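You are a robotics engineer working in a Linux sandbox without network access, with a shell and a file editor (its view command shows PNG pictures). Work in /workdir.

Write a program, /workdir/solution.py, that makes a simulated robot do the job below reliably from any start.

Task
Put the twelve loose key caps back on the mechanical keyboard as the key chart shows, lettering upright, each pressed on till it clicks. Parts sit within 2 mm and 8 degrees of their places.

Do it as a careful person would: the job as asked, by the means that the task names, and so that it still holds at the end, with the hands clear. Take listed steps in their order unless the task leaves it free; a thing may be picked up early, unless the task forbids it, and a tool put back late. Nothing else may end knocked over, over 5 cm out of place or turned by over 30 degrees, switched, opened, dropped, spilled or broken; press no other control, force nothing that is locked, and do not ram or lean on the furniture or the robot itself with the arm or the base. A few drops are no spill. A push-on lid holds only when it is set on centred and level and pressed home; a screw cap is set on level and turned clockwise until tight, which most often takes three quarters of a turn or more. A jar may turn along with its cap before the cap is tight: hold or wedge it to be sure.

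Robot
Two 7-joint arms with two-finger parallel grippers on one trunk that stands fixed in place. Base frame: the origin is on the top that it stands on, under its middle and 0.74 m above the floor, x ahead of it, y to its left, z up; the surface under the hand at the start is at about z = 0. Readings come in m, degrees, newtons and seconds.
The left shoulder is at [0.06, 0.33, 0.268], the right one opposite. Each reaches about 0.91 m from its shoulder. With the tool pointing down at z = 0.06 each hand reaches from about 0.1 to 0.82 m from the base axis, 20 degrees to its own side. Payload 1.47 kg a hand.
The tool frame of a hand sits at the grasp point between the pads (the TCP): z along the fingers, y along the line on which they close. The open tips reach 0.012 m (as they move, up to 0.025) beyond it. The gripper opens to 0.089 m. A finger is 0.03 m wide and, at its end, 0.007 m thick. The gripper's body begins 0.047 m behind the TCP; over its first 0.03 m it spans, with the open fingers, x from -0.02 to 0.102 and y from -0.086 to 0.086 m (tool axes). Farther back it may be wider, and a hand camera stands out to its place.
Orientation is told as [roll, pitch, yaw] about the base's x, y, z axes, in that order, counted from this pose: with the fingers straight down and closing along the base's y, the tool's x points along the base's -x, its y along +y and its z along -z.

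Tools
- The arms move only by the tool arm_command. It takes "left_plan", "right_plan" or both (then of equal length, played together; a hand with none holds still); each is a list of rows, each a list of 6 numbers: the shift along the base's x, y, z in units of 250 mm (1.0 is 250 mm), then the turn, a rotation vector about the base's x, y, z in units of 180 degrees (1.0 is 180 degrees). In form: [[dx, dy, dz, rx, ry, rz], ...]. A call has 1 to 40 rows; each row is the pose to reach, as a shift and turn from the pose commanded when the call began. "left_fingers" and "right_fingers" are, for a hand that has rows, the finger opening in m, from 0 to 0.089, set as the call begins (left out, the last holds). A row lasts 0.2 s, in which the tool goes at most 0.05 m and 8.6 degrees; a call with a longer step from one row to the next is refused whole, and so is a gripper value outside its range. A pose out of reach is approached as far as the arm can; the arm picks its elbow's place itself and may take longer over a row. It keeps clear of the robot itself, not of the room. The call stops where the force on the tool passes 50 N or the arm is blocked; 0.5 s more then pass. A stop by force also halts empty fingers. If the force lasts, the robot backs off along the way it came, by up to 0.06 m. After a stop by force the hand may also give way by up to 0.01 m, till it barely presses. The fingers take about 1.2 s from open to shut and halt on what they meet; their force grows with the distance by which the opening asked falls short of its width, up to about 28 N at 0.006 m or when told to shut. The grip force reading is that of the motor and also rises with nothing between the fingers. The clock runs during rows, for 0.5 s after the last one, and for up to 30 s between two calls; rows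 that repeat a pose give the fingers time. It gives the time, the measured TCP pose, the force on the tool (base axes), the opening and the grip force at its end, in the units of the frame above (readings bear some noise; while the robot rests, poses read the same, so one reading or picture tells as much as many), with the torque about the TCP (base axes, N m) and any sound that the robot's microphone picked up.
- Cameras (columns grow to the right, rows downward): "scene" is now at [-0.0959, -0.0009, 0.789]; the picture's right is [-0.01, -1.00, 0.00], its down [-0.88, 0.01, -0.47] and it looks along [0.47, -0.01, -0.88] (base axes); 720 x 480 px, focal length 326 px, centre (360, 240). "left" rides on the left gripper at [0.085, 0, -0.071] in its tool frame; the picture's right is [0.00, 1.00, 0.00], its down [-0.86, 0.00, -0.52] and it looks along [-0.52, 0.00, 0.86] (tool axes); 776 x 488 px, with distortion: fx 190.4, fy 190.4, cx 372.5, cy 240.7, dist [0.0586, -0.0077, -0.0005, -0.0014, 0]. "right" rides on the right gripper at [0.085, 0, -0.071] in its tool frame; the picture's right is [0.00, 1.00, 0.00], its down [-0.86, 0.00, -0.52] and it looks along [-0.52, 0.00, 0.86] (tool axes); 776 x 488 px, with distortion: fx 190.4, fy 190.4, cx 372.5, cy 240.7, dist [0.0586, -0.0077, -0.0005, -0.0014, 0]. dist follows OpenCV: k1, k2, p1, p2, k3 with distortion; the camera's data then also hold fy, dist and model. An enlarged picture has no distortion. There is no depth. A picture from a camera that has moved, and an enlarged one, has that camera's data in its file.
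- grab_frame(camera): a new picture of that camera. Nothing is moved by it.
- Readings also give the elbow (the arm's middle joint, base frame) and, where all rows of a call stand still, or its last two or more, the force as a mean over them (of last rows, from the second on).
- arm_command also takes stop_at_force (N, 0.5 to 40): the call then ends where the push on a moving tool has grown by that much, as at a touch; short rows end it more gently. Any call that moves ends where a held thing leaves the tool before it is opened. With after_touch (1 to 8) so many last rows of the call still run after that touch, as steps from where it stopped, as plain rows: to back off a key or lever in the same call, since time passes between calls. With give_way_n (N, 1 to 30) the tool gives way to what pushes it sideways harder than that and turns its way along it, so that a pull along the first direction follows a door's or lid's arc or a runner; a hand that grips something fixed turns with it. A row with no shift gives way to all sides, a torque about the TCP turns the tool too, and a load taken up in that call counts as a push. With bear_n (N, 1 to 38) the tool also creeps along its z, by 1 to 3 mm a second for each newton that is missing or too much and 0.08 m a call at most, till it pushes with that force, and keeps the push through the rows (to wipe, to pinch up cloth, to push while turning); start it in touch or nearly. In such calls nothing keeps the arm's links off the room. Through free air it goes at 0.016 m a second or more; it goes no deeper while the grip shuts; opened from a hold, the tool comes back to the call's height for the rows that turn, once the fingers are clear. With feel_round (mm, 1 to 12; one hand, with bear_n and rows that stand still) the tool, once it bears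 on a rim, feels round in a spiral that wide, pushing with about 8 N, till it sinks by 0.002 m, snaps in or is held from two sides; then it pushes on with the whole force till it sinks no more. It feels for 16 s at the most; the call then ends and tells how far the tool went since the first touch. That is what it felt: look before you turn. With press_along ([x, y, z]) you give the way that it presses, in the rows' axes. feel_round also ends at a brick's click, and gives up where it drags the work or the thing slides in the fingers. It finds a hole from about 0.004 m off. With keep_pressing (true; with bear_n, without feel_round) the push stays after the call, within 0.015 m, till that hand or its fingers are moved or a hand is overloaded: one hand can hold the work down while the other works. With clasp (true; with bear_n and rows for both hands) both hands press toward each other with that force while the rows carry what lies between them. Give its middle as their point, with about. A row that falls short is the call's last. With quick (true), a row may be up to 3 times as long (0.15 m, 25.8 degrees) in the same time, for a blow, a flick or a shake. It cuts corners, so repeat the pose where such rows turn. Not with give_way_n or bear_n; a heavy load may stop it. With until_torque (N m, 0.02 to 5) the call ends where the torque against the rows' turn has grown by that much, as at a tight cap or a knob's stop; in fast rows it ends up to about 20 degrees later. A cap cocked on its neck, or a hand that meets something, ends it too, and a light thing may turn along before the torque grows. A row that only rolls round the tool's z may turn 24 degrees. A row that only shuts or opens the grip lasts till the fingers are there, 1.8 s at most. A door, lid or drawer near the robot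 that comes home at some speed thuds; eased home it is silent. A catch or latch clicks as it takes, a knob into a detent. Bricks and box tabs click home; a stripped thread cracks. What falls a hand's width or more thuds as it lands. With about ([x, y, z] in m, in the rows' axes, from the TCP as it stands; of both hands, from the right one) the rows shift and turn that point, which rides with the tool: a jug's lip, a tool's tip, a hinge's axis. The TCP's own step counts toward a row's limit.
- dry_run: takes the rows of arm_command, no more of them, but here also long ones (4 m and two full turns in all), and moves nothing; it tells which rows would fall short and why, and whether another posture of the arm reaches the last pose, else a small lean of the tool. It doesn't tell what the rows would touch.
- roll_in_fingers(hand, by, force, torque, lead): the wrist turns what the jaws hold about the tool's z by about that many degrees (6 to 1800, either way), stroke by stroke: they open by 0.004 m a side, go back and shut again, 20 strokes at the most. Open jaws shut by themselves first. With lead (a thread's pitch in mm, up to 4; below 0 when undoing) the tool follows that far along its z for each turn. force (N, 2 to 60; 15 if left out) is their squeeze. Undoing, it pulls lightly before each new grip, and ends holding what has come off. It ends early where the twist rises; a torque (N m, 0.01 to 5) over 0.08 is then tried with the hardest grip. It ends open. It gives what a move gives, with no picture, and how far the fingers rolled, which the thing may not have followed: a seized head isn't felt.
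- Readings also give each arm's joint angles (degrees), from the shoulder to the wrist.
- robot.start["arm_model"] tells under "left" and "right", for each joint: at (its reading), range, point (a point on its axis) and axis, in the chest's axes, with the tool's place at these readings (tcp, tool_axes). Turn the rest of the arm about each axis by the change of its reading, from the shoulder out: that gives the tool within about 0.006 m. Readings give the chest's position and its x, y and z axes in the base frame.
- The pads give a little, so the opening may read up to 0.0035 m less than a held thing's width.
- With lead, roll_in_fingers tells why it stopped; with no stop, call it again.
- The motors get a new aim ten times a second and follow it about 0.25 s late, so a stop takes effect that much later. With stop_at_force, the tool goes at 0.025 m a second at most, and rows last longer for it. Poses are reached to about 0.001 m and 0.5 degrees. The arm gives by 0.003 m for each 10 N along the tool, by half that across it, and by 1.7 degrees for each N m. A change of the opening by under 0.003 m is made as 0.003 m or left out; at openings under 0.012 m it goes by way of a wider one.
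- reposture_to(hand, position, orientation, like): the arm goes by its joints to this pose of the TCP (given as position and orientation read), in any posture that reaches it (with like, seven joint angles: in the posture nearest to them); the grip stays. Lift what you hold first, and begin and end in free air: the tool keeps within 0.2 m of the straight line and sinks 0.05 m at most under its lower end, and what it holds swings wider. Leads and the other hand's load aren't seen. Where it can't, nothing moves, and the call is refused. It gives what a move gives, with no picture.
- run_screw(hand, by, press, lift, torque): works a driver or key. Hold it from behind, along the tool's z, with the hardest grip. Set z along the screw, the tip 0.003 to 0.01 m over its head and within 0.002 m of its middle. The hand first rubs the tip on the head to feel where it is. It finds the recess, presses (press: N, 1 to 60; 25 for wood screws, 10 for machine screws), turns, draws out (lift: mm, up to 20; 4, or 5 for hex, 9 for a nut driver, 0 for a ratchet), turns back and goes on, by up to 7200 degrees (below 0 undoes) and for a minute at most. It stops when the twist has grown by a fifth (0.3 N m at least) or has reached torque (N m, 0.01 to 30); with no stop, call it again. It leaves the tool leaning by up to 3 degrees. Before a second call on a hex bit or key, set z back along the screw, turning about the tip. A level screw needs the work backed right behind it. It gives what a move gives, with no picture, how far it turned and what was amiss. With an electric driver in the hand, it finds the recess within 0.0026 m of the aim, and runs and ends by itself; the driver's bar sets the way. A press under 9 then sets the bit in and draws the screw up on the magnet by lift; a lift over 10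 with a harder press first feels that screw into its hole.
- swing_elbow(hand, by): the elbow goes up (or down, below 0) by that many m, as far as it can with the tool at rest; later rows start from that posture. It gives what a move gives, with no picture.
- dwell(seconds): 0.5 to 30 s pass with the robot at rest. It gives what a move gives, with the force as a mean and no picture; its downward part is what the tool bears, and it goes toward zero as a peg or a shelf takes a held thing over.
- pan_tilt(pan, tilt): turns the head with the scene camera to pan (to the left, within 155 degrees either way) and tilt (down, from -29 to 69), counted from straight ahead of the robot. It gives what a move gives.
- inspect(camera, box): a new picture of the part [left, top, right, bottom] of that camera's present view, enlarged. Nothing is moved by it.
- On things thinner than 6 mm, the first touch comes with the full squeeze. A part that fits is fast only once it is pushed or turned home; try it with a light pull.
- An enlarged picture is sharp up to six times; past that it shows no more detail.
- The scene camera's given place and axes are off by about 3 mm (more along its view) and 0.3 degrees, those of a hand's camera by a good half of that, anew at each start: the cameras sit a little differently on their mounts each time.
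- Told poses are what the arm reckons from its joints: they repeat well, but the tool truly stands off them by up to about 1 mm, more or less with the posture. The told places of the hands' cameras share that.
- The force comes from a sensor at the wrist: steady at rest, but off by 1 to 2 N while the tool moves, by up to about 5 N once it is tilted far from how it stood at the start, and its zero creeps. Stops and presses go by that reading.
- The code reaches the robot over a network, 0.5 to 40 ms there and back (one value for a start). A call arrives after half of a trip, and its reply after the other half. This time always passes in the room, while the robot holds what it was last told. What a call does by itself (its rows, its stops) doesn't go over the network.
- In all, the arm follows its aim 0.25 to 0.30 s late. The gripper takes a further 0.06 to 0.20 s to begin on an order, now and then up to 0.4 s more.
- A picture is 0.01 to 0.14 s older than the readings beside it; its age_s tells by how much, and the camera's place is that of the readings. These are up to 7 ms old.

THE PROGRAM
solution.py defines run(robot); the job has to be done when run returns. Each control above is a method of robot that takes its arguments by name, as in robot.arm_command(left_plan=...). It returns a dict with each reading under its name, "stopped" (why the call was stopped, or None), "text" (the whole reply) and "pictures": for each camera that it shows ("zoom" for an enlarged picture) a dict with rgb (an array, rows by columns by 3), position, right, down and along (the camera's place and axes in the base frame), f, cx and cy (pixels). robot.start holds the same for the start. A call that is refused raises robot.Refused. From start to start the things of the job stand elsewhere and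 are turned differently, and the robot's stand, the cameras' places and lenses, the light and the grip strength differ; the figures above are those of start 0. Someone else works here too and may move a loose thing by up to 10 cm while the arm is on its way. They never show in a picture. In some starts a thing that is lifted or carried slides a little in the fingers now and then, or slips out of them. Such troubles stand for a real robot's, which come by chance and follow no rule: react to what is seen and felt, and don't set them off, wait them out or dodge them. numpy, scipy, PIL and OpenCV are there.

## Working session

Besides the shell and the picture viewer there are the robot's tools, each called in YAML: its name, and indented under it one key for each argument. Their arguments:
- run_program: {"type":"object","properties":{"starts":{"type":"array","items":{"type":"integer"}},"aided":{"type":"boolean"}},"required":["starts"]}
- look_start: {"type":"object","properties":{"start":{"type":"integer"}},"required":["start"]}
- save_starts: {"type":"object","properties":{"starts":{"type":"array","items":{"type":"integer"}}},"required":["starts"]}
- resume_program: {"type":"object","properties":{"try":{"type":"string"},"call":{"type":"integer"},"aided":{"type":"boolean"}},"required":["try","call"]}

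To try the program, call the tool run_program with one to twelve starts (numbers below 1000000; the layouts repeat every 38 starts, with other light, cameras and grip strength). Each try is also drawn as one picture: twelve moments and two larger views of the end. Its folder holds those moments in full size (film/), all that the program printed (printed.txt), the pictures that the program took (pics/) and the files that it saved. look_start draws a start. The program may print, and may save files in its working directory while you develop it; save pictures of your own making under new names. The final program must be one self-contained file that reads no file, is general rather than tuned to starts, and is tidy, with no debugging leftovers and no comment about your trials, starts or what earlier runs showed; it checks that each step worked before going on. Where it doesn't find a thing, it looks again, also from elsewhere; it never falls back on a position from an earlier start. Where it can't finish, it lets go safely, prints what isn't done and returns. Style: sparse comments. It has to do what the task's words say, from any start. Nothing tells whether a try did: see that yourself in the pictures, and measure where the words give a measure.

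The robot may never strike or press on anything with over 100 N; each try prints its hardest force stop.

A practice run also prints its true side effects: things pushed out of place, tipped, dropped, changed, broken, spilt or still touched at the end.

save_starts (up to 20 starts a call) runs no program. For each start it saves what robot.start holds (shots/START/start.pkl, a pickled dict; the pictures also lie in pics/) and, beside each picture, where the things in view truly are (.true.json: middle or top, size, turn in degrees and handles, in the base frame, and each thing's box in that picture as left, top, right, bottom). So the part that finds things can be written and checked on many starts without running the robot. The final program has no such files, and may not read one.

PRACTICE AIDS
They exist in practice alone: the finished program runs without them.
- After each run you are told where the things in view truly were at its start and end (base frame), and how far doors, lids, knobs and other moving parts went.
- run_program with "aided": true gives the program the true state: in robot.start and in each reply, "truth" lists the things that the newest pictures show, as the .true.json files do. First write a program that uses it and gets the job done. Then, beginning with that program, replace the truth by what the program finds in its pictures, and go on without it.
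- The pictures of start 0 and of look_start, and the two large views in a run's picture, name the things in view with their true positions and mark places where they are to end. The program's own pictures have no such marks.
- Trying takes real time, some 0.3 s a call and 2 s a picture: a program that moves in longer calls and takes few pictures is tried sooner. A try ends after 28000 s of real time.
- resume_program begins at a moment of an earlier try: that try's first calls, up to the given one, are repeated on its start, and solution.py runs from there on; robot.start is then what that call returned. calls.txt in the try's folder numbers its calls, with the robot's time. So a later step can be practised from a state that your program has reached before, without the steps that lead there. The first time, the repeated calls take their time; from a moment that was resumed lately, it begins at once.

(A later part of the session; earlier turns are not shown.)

run_program:
  starts: [119,122,106,110,149,147,101,88,103,108]

```text
start 119: the program ran to its end; ended at 945 s after 816 calls; force stops 0; side effects: none; picture: runs/050_start119/film.png
truly, at the start (base frame, m): key cap middle [0.235, 0.353, 0.006], turned -172.0 degrees; key cap middle [0.168, 0.29, 0.006], turned 165.0 degrees; key cap middle [0.263, -0.256, 0.006], turned -90.0 degrees; key cap middle [0.02, -0.227, 0.006], turned 100.0 degrees; key cap middle [0.031, -0.087, 0.006], turned -98.0 degrees; key cap middle [0.403, 0.301, 0.006], turned 43.0 degrees; key cap middle [0.322, -0.04, 0.006], turned -109.0 degrees; key cap middle [-0.009, 0.245, 0.006], turned 7.0 degrees; key cap middle [0.04, 0.255, 0.006], turned 96.0 degrees; key cap middle [0.329, 0.157, 0.006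], turned 169.0 degrees; key cap middle [0.143, -0.282, 0.006], turned -145.0 degrees; key cap middle [0.28, -0.115, 0.006], turned -141.0 degrees; key chart middle [0.44, 0.043, 0.089], turned -88.0 degrees; mechanical keyboard middle [0.18, 0.05, 0.018], turned -90.0 degrees
truly, at the end (base frame, m): key cap middle [0.234, 0.176, 0.03], turned -90.0 degrees; key cap middle [0.234, 0.157, 0.03], turned -90.0 degrees; key cap middle [0.234, 0.138, 0.03], turned -90.0 degrees; key cap middle [0.234, 0.119, 0.03], turned -90.0 degrees; key cap middle [0.235, 0.091, 0.03], turned -90.0 degrees; key cap middle [0.235, 0.072, 0.03], turned -90.0 degrees; key cap middle [0.235, 0.053, 0.03], turned -90.0 degrees; key cap middle [0.235, 0.033, 0.03], turned -90.0 degrees; key cap middle [0.235, 0.005, 0.03], turned -90.0 degrees; key cap middle [0.235, -0.014, 0.03], turned -90.0 degrees; key cap middle [0.235, -0.033, 0.03], turned -90.0 degrees; key cap middle [0.235, -0.052, 0.03], turned -90.0 degrees
TROUBLE no cap is between the fingers
TROUBLE no clear way for the right arm
TROUBLE the left hand cannot go on from there
TROUBLE the right hand cannot go on from there
TROUBLE the left hand cannot go on from there
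TROUBLE the left hand cannot go on from there
TROUBLE the right hand cannot go on from there
TROUBLE no clear way for the right arm
TROUBLE the left hand cannot go on from there
All twelve caps are on.

start 122: the program ran to its end; ended at 713 s after 645 calls; force stops 0; side effects: none; picture: runs/050_start122/film.png
truly, at the start (base frame, m): key cap middle [0.184, 0.305, 0.006], turned -109.0 degrees; key cap middle [0.332, 0.27, 0.006], turned 51.0 degrees; key cap middle [0.192, -0.316, 0.006], turned -157.0 degrees; key cap middle [0.139, -0.171, 0.006], turned 129.0 degrees; key cap middle [-0.041, -0.064, 0.006], turned 140.0 degrees; key cap middle [0.287, 0.431, 0.006], turned 146.0 degrees; key cap middle [0.161, -0.215, 0.006], turned -128.0 degrees; key cap middle [0.016, 0.084, 0.006], turned -118.0 degrees; key cap middle [0.187, 0.373, 0.006], turned 71.0 degrees; key cap middle [0.342, 0.208, 0.006], turned 105.0 degrees; key cap middle [0.295, -0.194, 0.006], turned -160.0 degrees; key cap middle [0.319, -0.261, 0.006], turned 166.0 degrees; colour ink cartridge middle [0.271, 0.749, 0.11], turned -90.0 degrees; black ink cartridge middle [0.271, 0.776, 0.11], turned -90.0 degrees; clogged print head middle [0.266, 0.76, 0.095], turned -90.0 degrees; inkjet printer middle [0.29, 0.76, 0.063], turned -90.0 degrees
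truly, at the end (base frame, m): key cap middle [0.285, 0.176, 0.03], turned -90.0 degrees; key cap middle [0.285, 0.157, 0.03], turned -90.0 degrees; key cap middle [0.285, 0.138, 0.03], turned -90.0 degrees; key cap middle [0.285, 0.119, 0.03], turned -90.0 degrees; key cap middle [0.285, 0.09, 0.03], turned -90.0 degrees; key cap middle [0.285, 0.071, 0.03], turned -90.0 degrees; key cap middle [0.285, 0.052, 0.03], turned -90.0 degrees; key cap middle [0.285, 0.033, 0.03], turned -90.0 degrees; key cap middle [0.285, 0.004, 0.03], turned -91.0 degrees; key cap middle [0.285, -0.015, 0.03], turned -90.0 degrees; key cap middle [0.285, -0.034, 0.03], turned -90.0 degrees; key cap middle [0.285, -0.053, 0.03], turned -90.0 degrees
TROUBLE the left hand does not reach
All twelve caps are on.

start 106: the program ran to its end; ended at 553 s after 532 calls; force stops 0; side effects: none; picture: runs/050_start106/film.png
truly, at the start (base frame, m): key cap middle [0.345, -0.1, 0.006], turned -174.0 degrees; key cap middle [0.282, -0.155, 0.006], turned 29.0 degrees; key cap middle [0.245, -0.67, 0.006], turned -162.0 degrees; key cap middle [0.187, -0.667, 0.006], turned 112.0 degrees; key cap middle [0.152, -0.337, 0.006], turned 140.0 degrees; key cap middle [0.318, 0.021, 0.006], turned 150.0 degrees; key cap middle [0.16, -0.586, 0.006], turned -81.0 degrees; key cap middle [0.098, -0.249, 0.006], turned 74.0 degrees; key cap middle [0.162, -0.071, 0.006], turned 94.0 degrees; key cap middle [0.459, -0.112, 0.006], turned 26.0 degrees; key cap middle [0.401, -0.666, 0.006], turned 154.0 degrees; key cap middle [0.391, -0.604, 0.006], turned 172.0 degrees; colour ink cartridge middle [0.321, 0.299, 0.11], turned -90.0 degrees; black ink cartridge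 middle [0.321, 0.326, 0.11], turned -90.0 degrees; clogged print head middle [0.316, 0.31, 0.095], turned -90.0 degrees
truly, at the end (base frame, m): key cap middle [0.335, -0.274, 0.03], turned -90.0 degrees; key cap middle [0.335, -0.293, 0.03], turned -90.0 degrees; key cap middle [0.335, -0.312, 0.03], turned -90.0 degrees; key cap middle [0.335, -0.331, 0.03], turned -90.0 degrees; key cap middle [0.335, -0.36, 0.03], turned -90.0 degrees; key cap middle [0.335, -0.379, 0.03], turned -90.0 degrees; key cap middle [0.335, -0.398, 0.03], turned -90.0 degrees; key cap middle [0.335, -0.417, 0.03], turned -90.0 degrees; key cap middle [0.335, -0.445, 0.03], turned -90.0 degrees; key cap middle [0.335, -0.464, 0.03], turned -90.0 degrees; key cap middle [0.335, -0.483, 0.03], turned -90.0 degrees; key cap middle [0.335, -0.502, 0.03], turned -90.0 degrees
All twelve caps are on.

start 110: the program ran to its end; ended at 637 s after 566 calls; force stops 0; side effects: none; picture: runs/050_start110/film.png
truly, at the start (base frame, m): key cap middle [0.158, 0.17, 0.006], turned 42.0 degrees; key cap middle [0.087, 0.076, 0.006], turned 1.0 degrees; key cap middle [0.187, -0.448, 0.006], turned -89.0 degrees; key cap middle [0.222, -0.486, 0.006], turned 3.0 degrees; key cap middle [0.048, -0.402, 0.006], turned -92.0 degrees; key cap middle [0.304, 0.166, 0.006], turned 64.0 degrees; key cap middle [0.269, -0.417, 0.006], turned -20.0 degrees; key cap middle [0.092, -0.071, 0.006], turned 29.0 degrees; key cap middle [0.245, 0.114, 0.006], turned 90.0 degrees; key cap middle [0.331, 0.055, 0.006], turned 145.0 degrees; key cap middle [0.313, -0.507, 0.006], turned -120.0 degrees; key cap middle [0.351, -0.23, 0.006], turned 130.0 degrees; key chart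 middle [0.474, -0.165, 0.089], turned -89.0 degrees; mechanical keyboard middle [0.23, -0.15, 0.018], turned -90.0 degrees
truly, at the end (base frame, m): key cap middle [0.285, -0.024, 0.03], turned -90.0 degrees; key cap middle [0.285, -0.043, 0.03], turned -90.0 degrees; key cap middle [0.285, -0.062, 0.03], turned -90.0 degrees; key cap middle [0.285, -0.081, 0.03], turned -90.0 degrees; key cap middle [0.285, -0.11, 0.03], turned -90.0 degrees; key cap middle [0.285, -0.129, 0.03], turned -91.0 degrees; key cap middle [0.285, -0.148, 0.03], turned -90.0 degrees; key cap middle [0.285, -0.167, 0.03], turned -90.0 degrees; key cap middle [0.285, -0.196, 0.03], turned -90.0 degrees; key cap middle [0.285, -0.215, 0.03], turned -90.0 degrees; key cap middle [0.285, -0.234, 0.03], turned -90.0 degrees; key cap middle [0.285, -0.253, 0.03], turned -90.0 degrees
All twelve caps are on.

start 149: the program ran to its end; ended at 588 s after 541 calls; force stops 0; side effects: none; picture: runs/050_start149/film.png
truly, at the start (base frame, m): key cap middle [0.392, -0.112, 0.006], turned 32.0 degrees; key cap middle [0.125, -0.107, 0.006], turned 33.0 degrees; key cap middle [0.145, -0.718, 0.006], turned 55.0 degrees; key cap middle [0.22, -0.701, 0.006], turned 97.0 degrees; key cap middle [0.041, -0.404, 0.006], turned -14.0 degrees; key cap middle [0.388, -0.059, 0.006], turned 39.0 degrees; key cap middle [0.164, -0.471, 0.006], turned -168.0 degrees; key cap middle [0.088, -0.236, 0.006], turned -104.0 degrees; key cap middle [0.251, -0.071, 0.006], turned 147.0 degrees; key cap middle [0.382, -0.336, 0.006], turned -151.0 degrees; key cap middle [0.251, -0.591, 0.006], turned -25.0 degrees; key cap middle [0.422, -0.475, 0.006], turned 3.0 degrees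; key chart middle [0.556, -0.298, 0.089], turned -84.0 degrees; mechanical keyboard middle [0.28, -0.3, 0.018], turned -90.0 degrees
truly, at the end (base frame, m): key cap middle [0.334, -0.173, 0.03], turned -90.0 degrees; key cap middle [0.334, -0.193, 0.03], turned -90.0 degrees; key cap middle [0.334, -0.212, 0.03], turned -90.0 degrees; key cap middle [0.334, -0.231, 0.03], turned -90.0 degrees; key cap middle [0.334, -0.259, 0.03], turned -90.0 degrees; key cap middle [0.334, -0.278, 0.03], turned -90.0 degrees; key cap middle [0.334, -0.297, 0.03], turned -90.0 degrees; key cap middle [0.334, -0.316, 0.03], turned -90.0 degrees; key cap middle [0.334, -0.345, 0.03], turned -90.0 degrees; key cap middle [0.334, -0.364, 0.03], turned -90.0 degrees; key cap middle [0.334, -0.383, 0.03], turned -90.0 degrees; key cap middle [0.334, -0.402, 0.03], turned -90.0 degrees
TROUBLE the right hand cannot go on from there
All twelve caps are on.

start 147: the program ran to its end; ended at 593 s after 559 calls; force stops 0; side effects: none; picture: runs/050_start147/film.png
truly, at the start (base frame, m): key cap middle [0.303, 0.304, 0.006], turned -70.0 degrees; key cap middle [0.231, 0.324, 0.006], turned -149.0 degrees; key cap middle [0.244, -0.367, 0.006], turned 84.0 degrees; key cap middle [0.238, -0.229, 0.006], turned -57.0 degrees; key cap middle [0.068, 0.075, 0.006], turned 107.0 degrees; key cap middle [0.232, 0.468, 0.006], turned -76.0 degrees; key cap middle [0.103, -0.054, 0.006], turned 139.0 degrees; key cap middle [0.007, 0.099, 0.006], turned 46.0 degrees; key cap middle [0.358, 0.11, 0.006], turned 161.0 degrees; key cap middle [0.341, -0.249, 0.006], turned -131.0 degrees; key cap middle [0.359, 0.028, 0.006], turned -72.0 degrees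; key chart middle [0.482, 0.069, 0.089], turned -90.0 degrees; mechanical keyboard middle [0.23, 0.05, 0.018], turned -90.0 degrees
truly, at the end (base frame, m): key cap middle [0.285, 0.176, 0.03], turned -90.0 degrees; key cap middle [0.285, 0.157, 0.03], turned -89.0 degrees; key cap middle [0.285, 0.138, 0.03], turned -90.0 degrees; key cap middle [0.285, 0.119, 0.03], turned -90.0 degrees; key cap middle [0.285, 0.091, 0.03], turned -90.0 degrees; key cap middle [0.285, 0.072, 0.03], turned -90.0 degrees; key cap middle [0.285, 0.053, 0.03], turned -90.0 degrees; key cap middle [0.285, 0.034, 0.03], turned -90.0 degrees; key cap middle [0.285, 0.005, 0.03], turned -90.0 degrees; key cap middle [0.285, -0.014, 0.03], turned -90.0 degrees; key cap middle [0.285, -0.033, 0.03], turned -89.0 degrees; key cap middle [0.285, -0.052, 0.03], turned -89.0 degrees
All twelve caps are on.

start 101: the program ran to its end; ended at 617 s after 575 calls; force stops 0; side effects: none; picture: runs/050_start101/film.png
truly, at the start (base frame, m): key cap middle [0.186, 0.372, 0.006], turned -158.0 degrees; key cap middle [0.152, 0.313, 0.006], turned -17.0 degrees; key cap middle [0.103, -0.189, 0.006], turned -33.0 degrees; key cap middle [0.256, -0.262, 0.006], turned -92.0 degrees; key cap middle [0.12, -0.093, 0.006], turned 54.0 degrees; key cap middle [0.297, 0.284, 0.006], turned 80.0 degrees; key cap middle [0.245, -0.17, 0.006], turned -30.0 degrees; key cap middle [0.12, 0.065, 0.006], turned 120.0 degrees; key cap middle [0.232, 0.279, 0.006], turned 100.0 degrees; key cap middle [0.36, 0.294, 0.006], turned 77.0 degrees; key cap middle [0.415, -0.313, 0.006], turned -42.0 degrees; key cap middle [0.35, 0.041, 0.006], turned -88.0 degrees; key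 chart middle [0.468, 0.132, 0.089], turned -88.0 degrees; mechanical keyboard middle [0.23, 0.05, 0.018], turned -90.0 degrees
truly, at the end (base frame, m): key cap middle [0.285, 0.176, 0.03], turned -91.0 degrees; key cap middle [0.285, 0.157, 0.03], turned -90.0 degrees; key cap middle [0.285, 0.138, 0.03], turned -90.0 degrees; key cap middle [0.285, 0.119, 0.03], turned -90.0 degrees; key cap middle [0.285, 0.09, 0.03], turned -90.0 degrees; key cap middle [0.285, 0.071, 0.03], turned -90.0 degrees; key cap middle [0.285, 0.052, 0.03], turned -90.0 degrees; key cap middle [0.285, 0.033, 0.03], turned -90.0 degrees; key cap middle [0.285, 0.005, 0.03], turned -91.0 degrees; key cap middle [0.285, -0.015, 0.03], turned -90.0 degrees; key cap middle [0.285, -0.034, 0.03], turned -90.0 degrees; key cap middle [0.285, -0.053, 0.03], turned -90.0 degrees
All twelve caps are on.

start 88: the program ran to its end; ended at 726 s after 676 calls; force stops 1, the hardest at 67 N; side effects: none; picture: runs/050_start88/film.png
truly, at the start (base frame, m): key cap middle [0.355, 0.291, 0.006], turned 114.0 degrees; key cap middle [0.309, 0.185, 0.006], turned -86.0 degrees; key cap middle [0.22, -0.471, 0.006], turned 170.0 degrees; key cap middle [0.17, -0.303, 0.006], turned -2.0 degrees; key cap middle [0.105, -0.255, 0.006], turned 58.0 degrees; key cap middle [0.43, 0.188, 0.006], turned 123.0 degrees; key cap middle [0.231, -0.302, 0.006], turned -135.0 degrees; key cap middle [0.113, -0.092, 0.006], turned -161.0 degrees; key cap middle [-0.032, 0.274, 0.006], turned -86.0 degrees; key cap middle [0.288, 0.235, 0.006], turned -146.0 degrees; key cap middle [0.313, -0.364, 0.006], turned -25.0 degrees; key cap middle [0.281, -0.308, 0.006], turned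 147.0 degrees; key chart middle [0.475, -0.125, 0.089], turned -96.0 degrees; mechanical keyboard middle [0.23, -0.05, 0.018], turned -90.0 degrees
truly, at the end (base frame, m): key cap middle [0.285, 0.077, 0.03], turned -90.0 degrees; key cap middle [0.285, 0.058, 0.03], turned -90.0 degrees; key cap middle [0.285, 0.039, 0.03], turned -90.0 degrees; key cap middle [0.285, 0.02, 0.03], turned -90.0 degrees; key cap middle [0.285, -0.009, 0.03], turned -90.0 degrees; key cap middle [0.285, -0.028, 0.03], turned -90.0 degrees; key cap middle [0.285, -0.047, 0.03], turned -90.0 degrees; key cap middle [0.285, -0.066, 0.03], turned -90.0 degrees; key cap middle [0.285, -0.095, 0.03], turned -90.0 degrees; key cap middle [0.285, -0.114, 0.03], turned -90.0 degrees; key cap middle [0.285, -0.133, 0.03], turned -90.0 degrees; key cap middle [0.285, -0.152, 0.03], turned -90.0 degrees
TROUBLE a cap slipped out of the fingers
All twelve caps are on.

start 103: the program ran to its end; ended at 639 s after 594 calls; force stops 0; side effects: none; picture: runs/050_start103/film.png
truly, at the start (base frame, m): key cap middle [0.222, 0.144, 0.006], turned -48.0 degrees; key cap middle [0.126, -0.083, 0.006], turned -34.0 degrees; key cap middle [0.137, -0.525, 0.006], turned 41.0 degrees; key cap middle [0.092, -0.44, 0.006], turned 164.0 degrees; key cap middle [0.354, -0.035, 0.006], turned 93.0 degrees; key cap middle [0.267, -0.474, 0.006], turned -97.0 degrees; key cap middle [0.062, -0.242, 0.006], turned -117.0 degrees; key cap middle [0.355, -0.246, 0.006], turned 24.0 degrees; key cap middle [0.472, -0.539, 0.006], turned -55.0 degrees; key cap middle [0.334, -0.325, 0.006], turned -63.0 degrees; key chart middle [0.486, -0.159, 0.089], turned -93.0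 degrees; mechanical keyboard middle [0.23, -0.25, 0.018], turned -90.0 degrees
truly, at the end (base frame, m): key cap middle [0.285, -0.124, 0.03], turned -90.0 degrees; key cap middle [0.285, -0.143, 0.03], turned -90.0 degrees; key cap middle [0.285, -0.162, 0.03], turned -90.0 degrees; key cap middle [0.285, -0.181, 0.03], turned -90.0 degrees; key cap middle [0.285, -0.209, 0.03], turned -90.0 degrees; key cap middle [0.285, -0.229, 0.03], turned -90.0 degrees; key cap middle [0.285, -0.248, 0.03], turned -90.0 degrees; key cap middle [0.285, -0.267, 0.03], turned -90.0 degrees; key cap middle [0.285, -0.295, 0.03], turned -90.0 degrees; key cap middle [0.285, -0.314, 0.03], turned -90.0 degrees; key cap middle [0.285, -0.333, 0.03], turned -90.0 degrees; key cap middle [0.285, -0.352, 0.03], turned -90.0 degrees
TROUBLE no cap is between the fingers
TROUBLE a cap slipped out of the fingers
All twelve caps are on.

start 108: the program ran to its end; ended at 592 s after 525 calls; force stops 0; side effects: none; picture: runs/050_start108/film.png
truly, at the start (base frame, m): key cap middle [0.235, 0.286, 0.006], turned 137.0 degrees; key cap middle [0.302, 0.235, 0.006], turned 76.0 degrees; key cap middle [0.244, -0.336, 0.006], turned -102.0 degrees; key cap middle [0.187, -0.278, 0.006], turned -153.0 degrees; key cap middle [0.047, -0.206, 0.006], turned -171.0 degrees; key cap middle [0.376, 0.304, 0.006], turned -9.0 degrees; key cap middle [0.193, -0.238, 0.006], turned -7.0 degrees; key cap middle [0.068, 0.039, 0.006], turned -42.0 degrees; key cap middle [0.178, 0.309, 0.006], turned 81.0 degrees; key cap middle [0.253, 0.232, 0.006], turned 150.0 degrees; key cap middle [0.244, -0.225, 0.006], turned 142.0 degrees; key cap middle [0.344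, 0.001, 0.006], turned 19.0 degrees; key chart middle [0.478, -0.05, 0.089], turned -82.0 degrees; mechanical keyboard middle [0.23, 0.0, 0.018], turned -90.0 degrees
truly, at the end (base frame, m): key cap middle [0.284, 0.126, 0.03], turned -90.0 degrees; key cap middle [0.284, 0.107, 0.03], turned -90.0 degrees; key cap middle [0.284, 0.088, 0.03], turned -90.0 degrees; key cap middle [0.284, 0.069, 0.03], turned -89.0 degrees; key cap middle [0.284, 0.04, 0.03], turned -90.0 degrees; key cap middle [0.284, 0.021, 0.03], turned -90.0 degrees; key cap middle [0.284, 0.002, 0.03], turned -89.0 degrees; key cap middle [0.285, -0.017, 0.03], turned -90.0 degrees; key cap middle [0.285, -0.045, 0.03], turned -90.0 degrees; key cap middle [0.285, -0.064, 0.03], turned -90.0 degrees; key cap middle [0.285, -0.083, 0.03], turned -90.0 degrees; key cap middle [0.285, -0.102, 0.03], turned -90.0 degrees
All twelve caps are on.
```

```bash
cd /workdir; grep -n "passed its limit" runs/050_start88/moves.txt | cut -c1-400; cat runs/050_start88/notes.txt | cut -c1-220 | head -120
```

```text
129:187 186.8 arm l [-0.4  0.6 -1.5] at [0.2853 0.0803 0.054 ] [  0.1  -0.1 -90.7] F [-0.6  0.3  0.9] w 0.0164 [ 18  -6  31 156   6  29 133] snap stopped in row 3 (left hand): the force on the tool passed its limit at 67 N (the readings are from after the stop); the commanded pose is now the measured one
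@ 0 t 0.0
@ 5 t 4.9
  travel left 1 1 off 1.7 t 8.5
  mount left [ 85.7266   0.7005 -69.5487] 0.8875
  travel right 1 1 off 0.3 t 12.2
  mount right [ 84.4048   1.2966 -69.6938] 0.975
  keyboard 0.71 [233.2 -51.9] -89.9 0.79 [230.5 -49. ] -89.8 0.85 [227.6 -50.5] -89.8
survey [ 0.2305 -0.0505  0.    ] -89.8307 True [(1, 0.98), (2, 0.97), (3, 1.0), (4, 0.99), (5, 0.98), (6, 0.98), (7, 0.98), (8, 0.98), (9, 0.97), (10, 0.96), (11, 0.95), (12, 0.95)]
@ 23 t 12.2
F2 0 [0.3122 0.183  0.    ] -87 180 0 0 -0.0 0.03 False left [  3. -19.  30. 164.  17.  34. -69.] 0
  travel left 1 2 off 0.2 t 20.0
  examine 2 0.989 0.145 [-2.3  1.9  0. ] 0.1
  gripped 0.0161 28.3 [-0.6  0.6  0. ] False
  in hand 2 0.98 p [ 1.1  0.1 30.5] r 0.3 w 0.0161
@ 38 t 32.5
  travel left 2 2 off 1.0 t 34.6
  row [2, 3, 4, 5, 6, 7] [ 1.3  0.1 -0.5] -0.5 -89.99
  in hand 2 0.979 p [ 1.  -0.1 30.5] r 0.1 w 0.0161
  seat 2 nb [] rubbed 0 nudge [0. 0.] True
     False [-0.8 -0.3  9.2] [0. 0. 0.] 0.0161
     False [0.4 0.4 7.5] [ 0.2 -0.3 -0.1] 0.0161
     False [-0.4  0.4  5.3] [ 0.  -0.4  0. ] 0.0161
     False [ 0.9 -0.8  4.5] [ 0.  -0.4 -0.1] 0.0161
     False [-0.4  0.1  2.5] [ 0.3 -0.9  0. ] 0.0161
     False [-0.5  0.4  1.5] [ 0.2 -0.5  0.8] 0.0161
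     False [-0.2 -0.1  1.2] [-1.6  0.6  5.4] 0.0161
     True [-0.1 -0.2  0.5] [-2.   2.2  7.2] 0.0161
  on slot 2 0.981 [0.4 0.1 0. ] -0.0
@ 60 t 52.4
F8 0 [ 0.1162 -0.0941  0.    ] -161 180 0 0 -0.0 0.03 False left [ 51.   9.  31. 137.  -8.  36. -73.] 0
  travel left 2 2 off 1.2 t 58.5
  examine 8 0.987 0.086 [-3.   1.5  0. ] -0.0
  gripped 0.0161 27.8 [ 0.1  0.9 -0.1] False
  in hand 8 0.978 p [ 0.4  0.1 30.4] r -0.7 w 0.0161
@ 74 t 68.9
  travel left 2 2 off 1.0 t 72.3
  row [8, 9, 10, 11, 12] [-0.1 -0.1 -0.4] -0.9 -90.0
  in hand 8 0.927 p [ 3.4  0.2 30.4] r -0.3 w 0.0151
  seat 8 nb [] rubbed 0 nudge [0. 0.] False
@ 84 t 77.8
  travel left 2 2 off 0.5 t 80.4
  put down [0.38 0.2  0.  ] -60.0 [-0.4 -0.   3. ]
@ 92 t 88.7
F8 0 [0.38 0.2  0.  ] -60 180 0 0 -0.0 0.03 False left [ 22.  -6.   0. 154.   0.  32. -38.] 0
  travel left 1 1 off 0.7 t 89.7
  examine 8 0.986 0.089 [ 0.  -0.3  0. ] -0.5
  gripped 0.0161 27.5 [-0.1  0.9 -0.5] False
  in hand 8 0.961 p [ 0.6 -0.1 30. ] r 0.1 w 0.0161
@ 107 t 103.2
  travel left 2 2 off 0.5 t 105.7
  row [8, 9, 10, 11, 12] [ 0.2  0.2 -0.1] -0.9 -90.04
  in hand 8 0.934 p [ 3.2  0.  30. ] r -0.5 w 0.0151
  seat 8 nb [] rubbed 0 nudge [0. 0.] False
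@ 115 t 109.3
  travel left 2 2 off 1.0 t 112.8
  put down [0.38 0.2  0.  ] -60.0 [ 0.6 -0.3  2.6]
@ 123 t 122.1
F8 0 [0.38 0.2  0.  ] -60 180 0 0 -0.0 0.03 False left [ 22.  -6.   0. 154.   0.  32. -38.] 0
  travel left 1 1 off 1.3 t 123.1
  mount left [ 85.7185   0.8107 -69.1483] 0.9125
  examine 8 0.988 0.088 [ 0.9 -0.1  0. ] 0.2
  gripped 0.0161 28.5 [ 0.2 -0.3  0. ] False
  in hand 8 0.969 p [ 0.  -0.  30.5] r 0.1 w 0.0161
@ 132 t 130.9
  travel left 2 2 off 0.8 t 133.2
  row [8, 9, 10, 11, 12] [-0.3  0.  -0.1] -1.1 -90.01
  in hand 8 0.976 p [-0.1  0.  30.5] r -0.3 w 0.0161
  seat 8 nb [] rubbed 0 nudge [0. 0.] True
     False [ 0.  -0.3  9.7] [0. 0. 0.] 0.0161
     False [ 0.1 -0.5  8.5] [-0.3  0.   0.2] 0.0161
     False [ 0.  -0.4  6.4] [-0.3  0.   0. ] 0.0161
     False [-0.1  0.6  5.4] [-0.1  0.1  0. ] 0.0161
     False [0.2 0.2 4.2] [-0.2 -0.4  0.1] 0.0161
     False [ 0.  -0.2  1.9] [-0.4 -0.6  0.3] 0.0161
     False [ 0.1 -0.3  1.8] [-0.2  0.1  2.5] 0.0161
     True [ 0.4 -0.6  1. ] [-1.   1.1  5.2] 0.0161
  on slot 8 0.986 [ 0.2  0.2 -0. ] 0.2
@ 156 t 152.7
F1 0 [0.3583 0.2893 0.    ] 114 0 0 0 0.005 0.03 False left [  9. -14.   0. 162.   0.  32. -58.] 0
  travel left 1 1 off 0.3 t 156.2
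  examine 1 0.979 0.100 [-2.7  2.  -0. ] 0.4
  gripped 0.0164 27.9 [ 0.1  0.  -0.3] False
  in hand 1 0.981 p [-4.6  0.  30.2] r -0.5 w 0.0164
@ 168 t 165.7
  travel left 2 2 off 0.6 t 171.0
  row [1] [ 0.3 -1.1  0. ] -1.1 -90.01
  in hand 1 0.976 p [-4.4  0.1 30.2] r 0.2 w 0.0161
  seat 1 nb [1] rubbed 0 nudge [0. 0.] True
     False [ 0.4 -0.1  8.8] [0. 0. 0.] 0.0161
     False [-0.7  0.7  7.7] [ 0.2 -0.3 -0.1] 0.0161
     False [-0.5  0.6  6.2] [ 0.1 -0.4 -0.1] 0.0161
     False [0.8 0.1 5. ] [-0.1 -0.2 -0.1] 0.0161
     False [-0.2  0.2  3.8] [0.1 0.5 0.1] 0.0161
     False [0.  0.1 3.3] [-0.8  3.1  3.8] 0.0161
     False [0.1 0.4 2.9] [-3.1  3.1  9. ] 0.0161
     False [0.  0.4 2.9] [-1.9  4.1 10.8] 0.0161
     False [0.1 0.4 2.9] [-3.8  6.  16.7] 0.0161
  on slot 1 0.982 [-1. -0.  0.] -0.2
@ 191 t 190.5
F12 0 [ 0.2855 -0.3111  0.    ] 147 0 0 0 0.005 0.03 False left [70. 53.  0. 63.  0. 64. 37.] 0
  travel left 2 2 off 0.5 t 195.6
  examine 12 0.963 0.144 [-1.7  1.5  0. ] 0.4
  gripped 0.0161 28.2 [0.1 0.  0.4] False
  in hand 12 0.979 p [-7.7 -0.1 30.8] r 0.4 w 0.0161
@ 206 t 206.9
  travel left 2 2 off 0.4 t 210.8
  row [7, 9, 10, 11, 12] [-0.1  0.3 -0.2] -1.3 -89.94
  in hand 12 0.952 p [-5.7  0.3 30.9] r -0.5 w 0.0151
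  seat 12 nb [1] rubbed 0 nudge [0. 0.] False
@ 213 t 213.4
  travel left 2 2 off 0.2 t 216.1
  put down [ 0.32 -0.28  0.  ] -90.0 [ 0.3 -0.1  2. ]
@ 221 t 224.7
F12 0 [ 0.32 -0.28  0.  ] -90 0 0 0 0.005 0.03 False left [ 67.  47.   0.  75.   0.  59. 157.] 0
  travel left 1 1 off 0.4 t 225.6
  examine 12 0.983 0.153 [ 1.1 -0.6  0. ] 0.2
  gripped 0.0161 28.3 [-0.1 -0.3  0. ] False
  in hand 12 0.98 p [-3.9  0.1 30.5] r 0.0 w 0.0161
@ 232 t 235.3
  travel left 2 2 off 1.3 t 237.8
```

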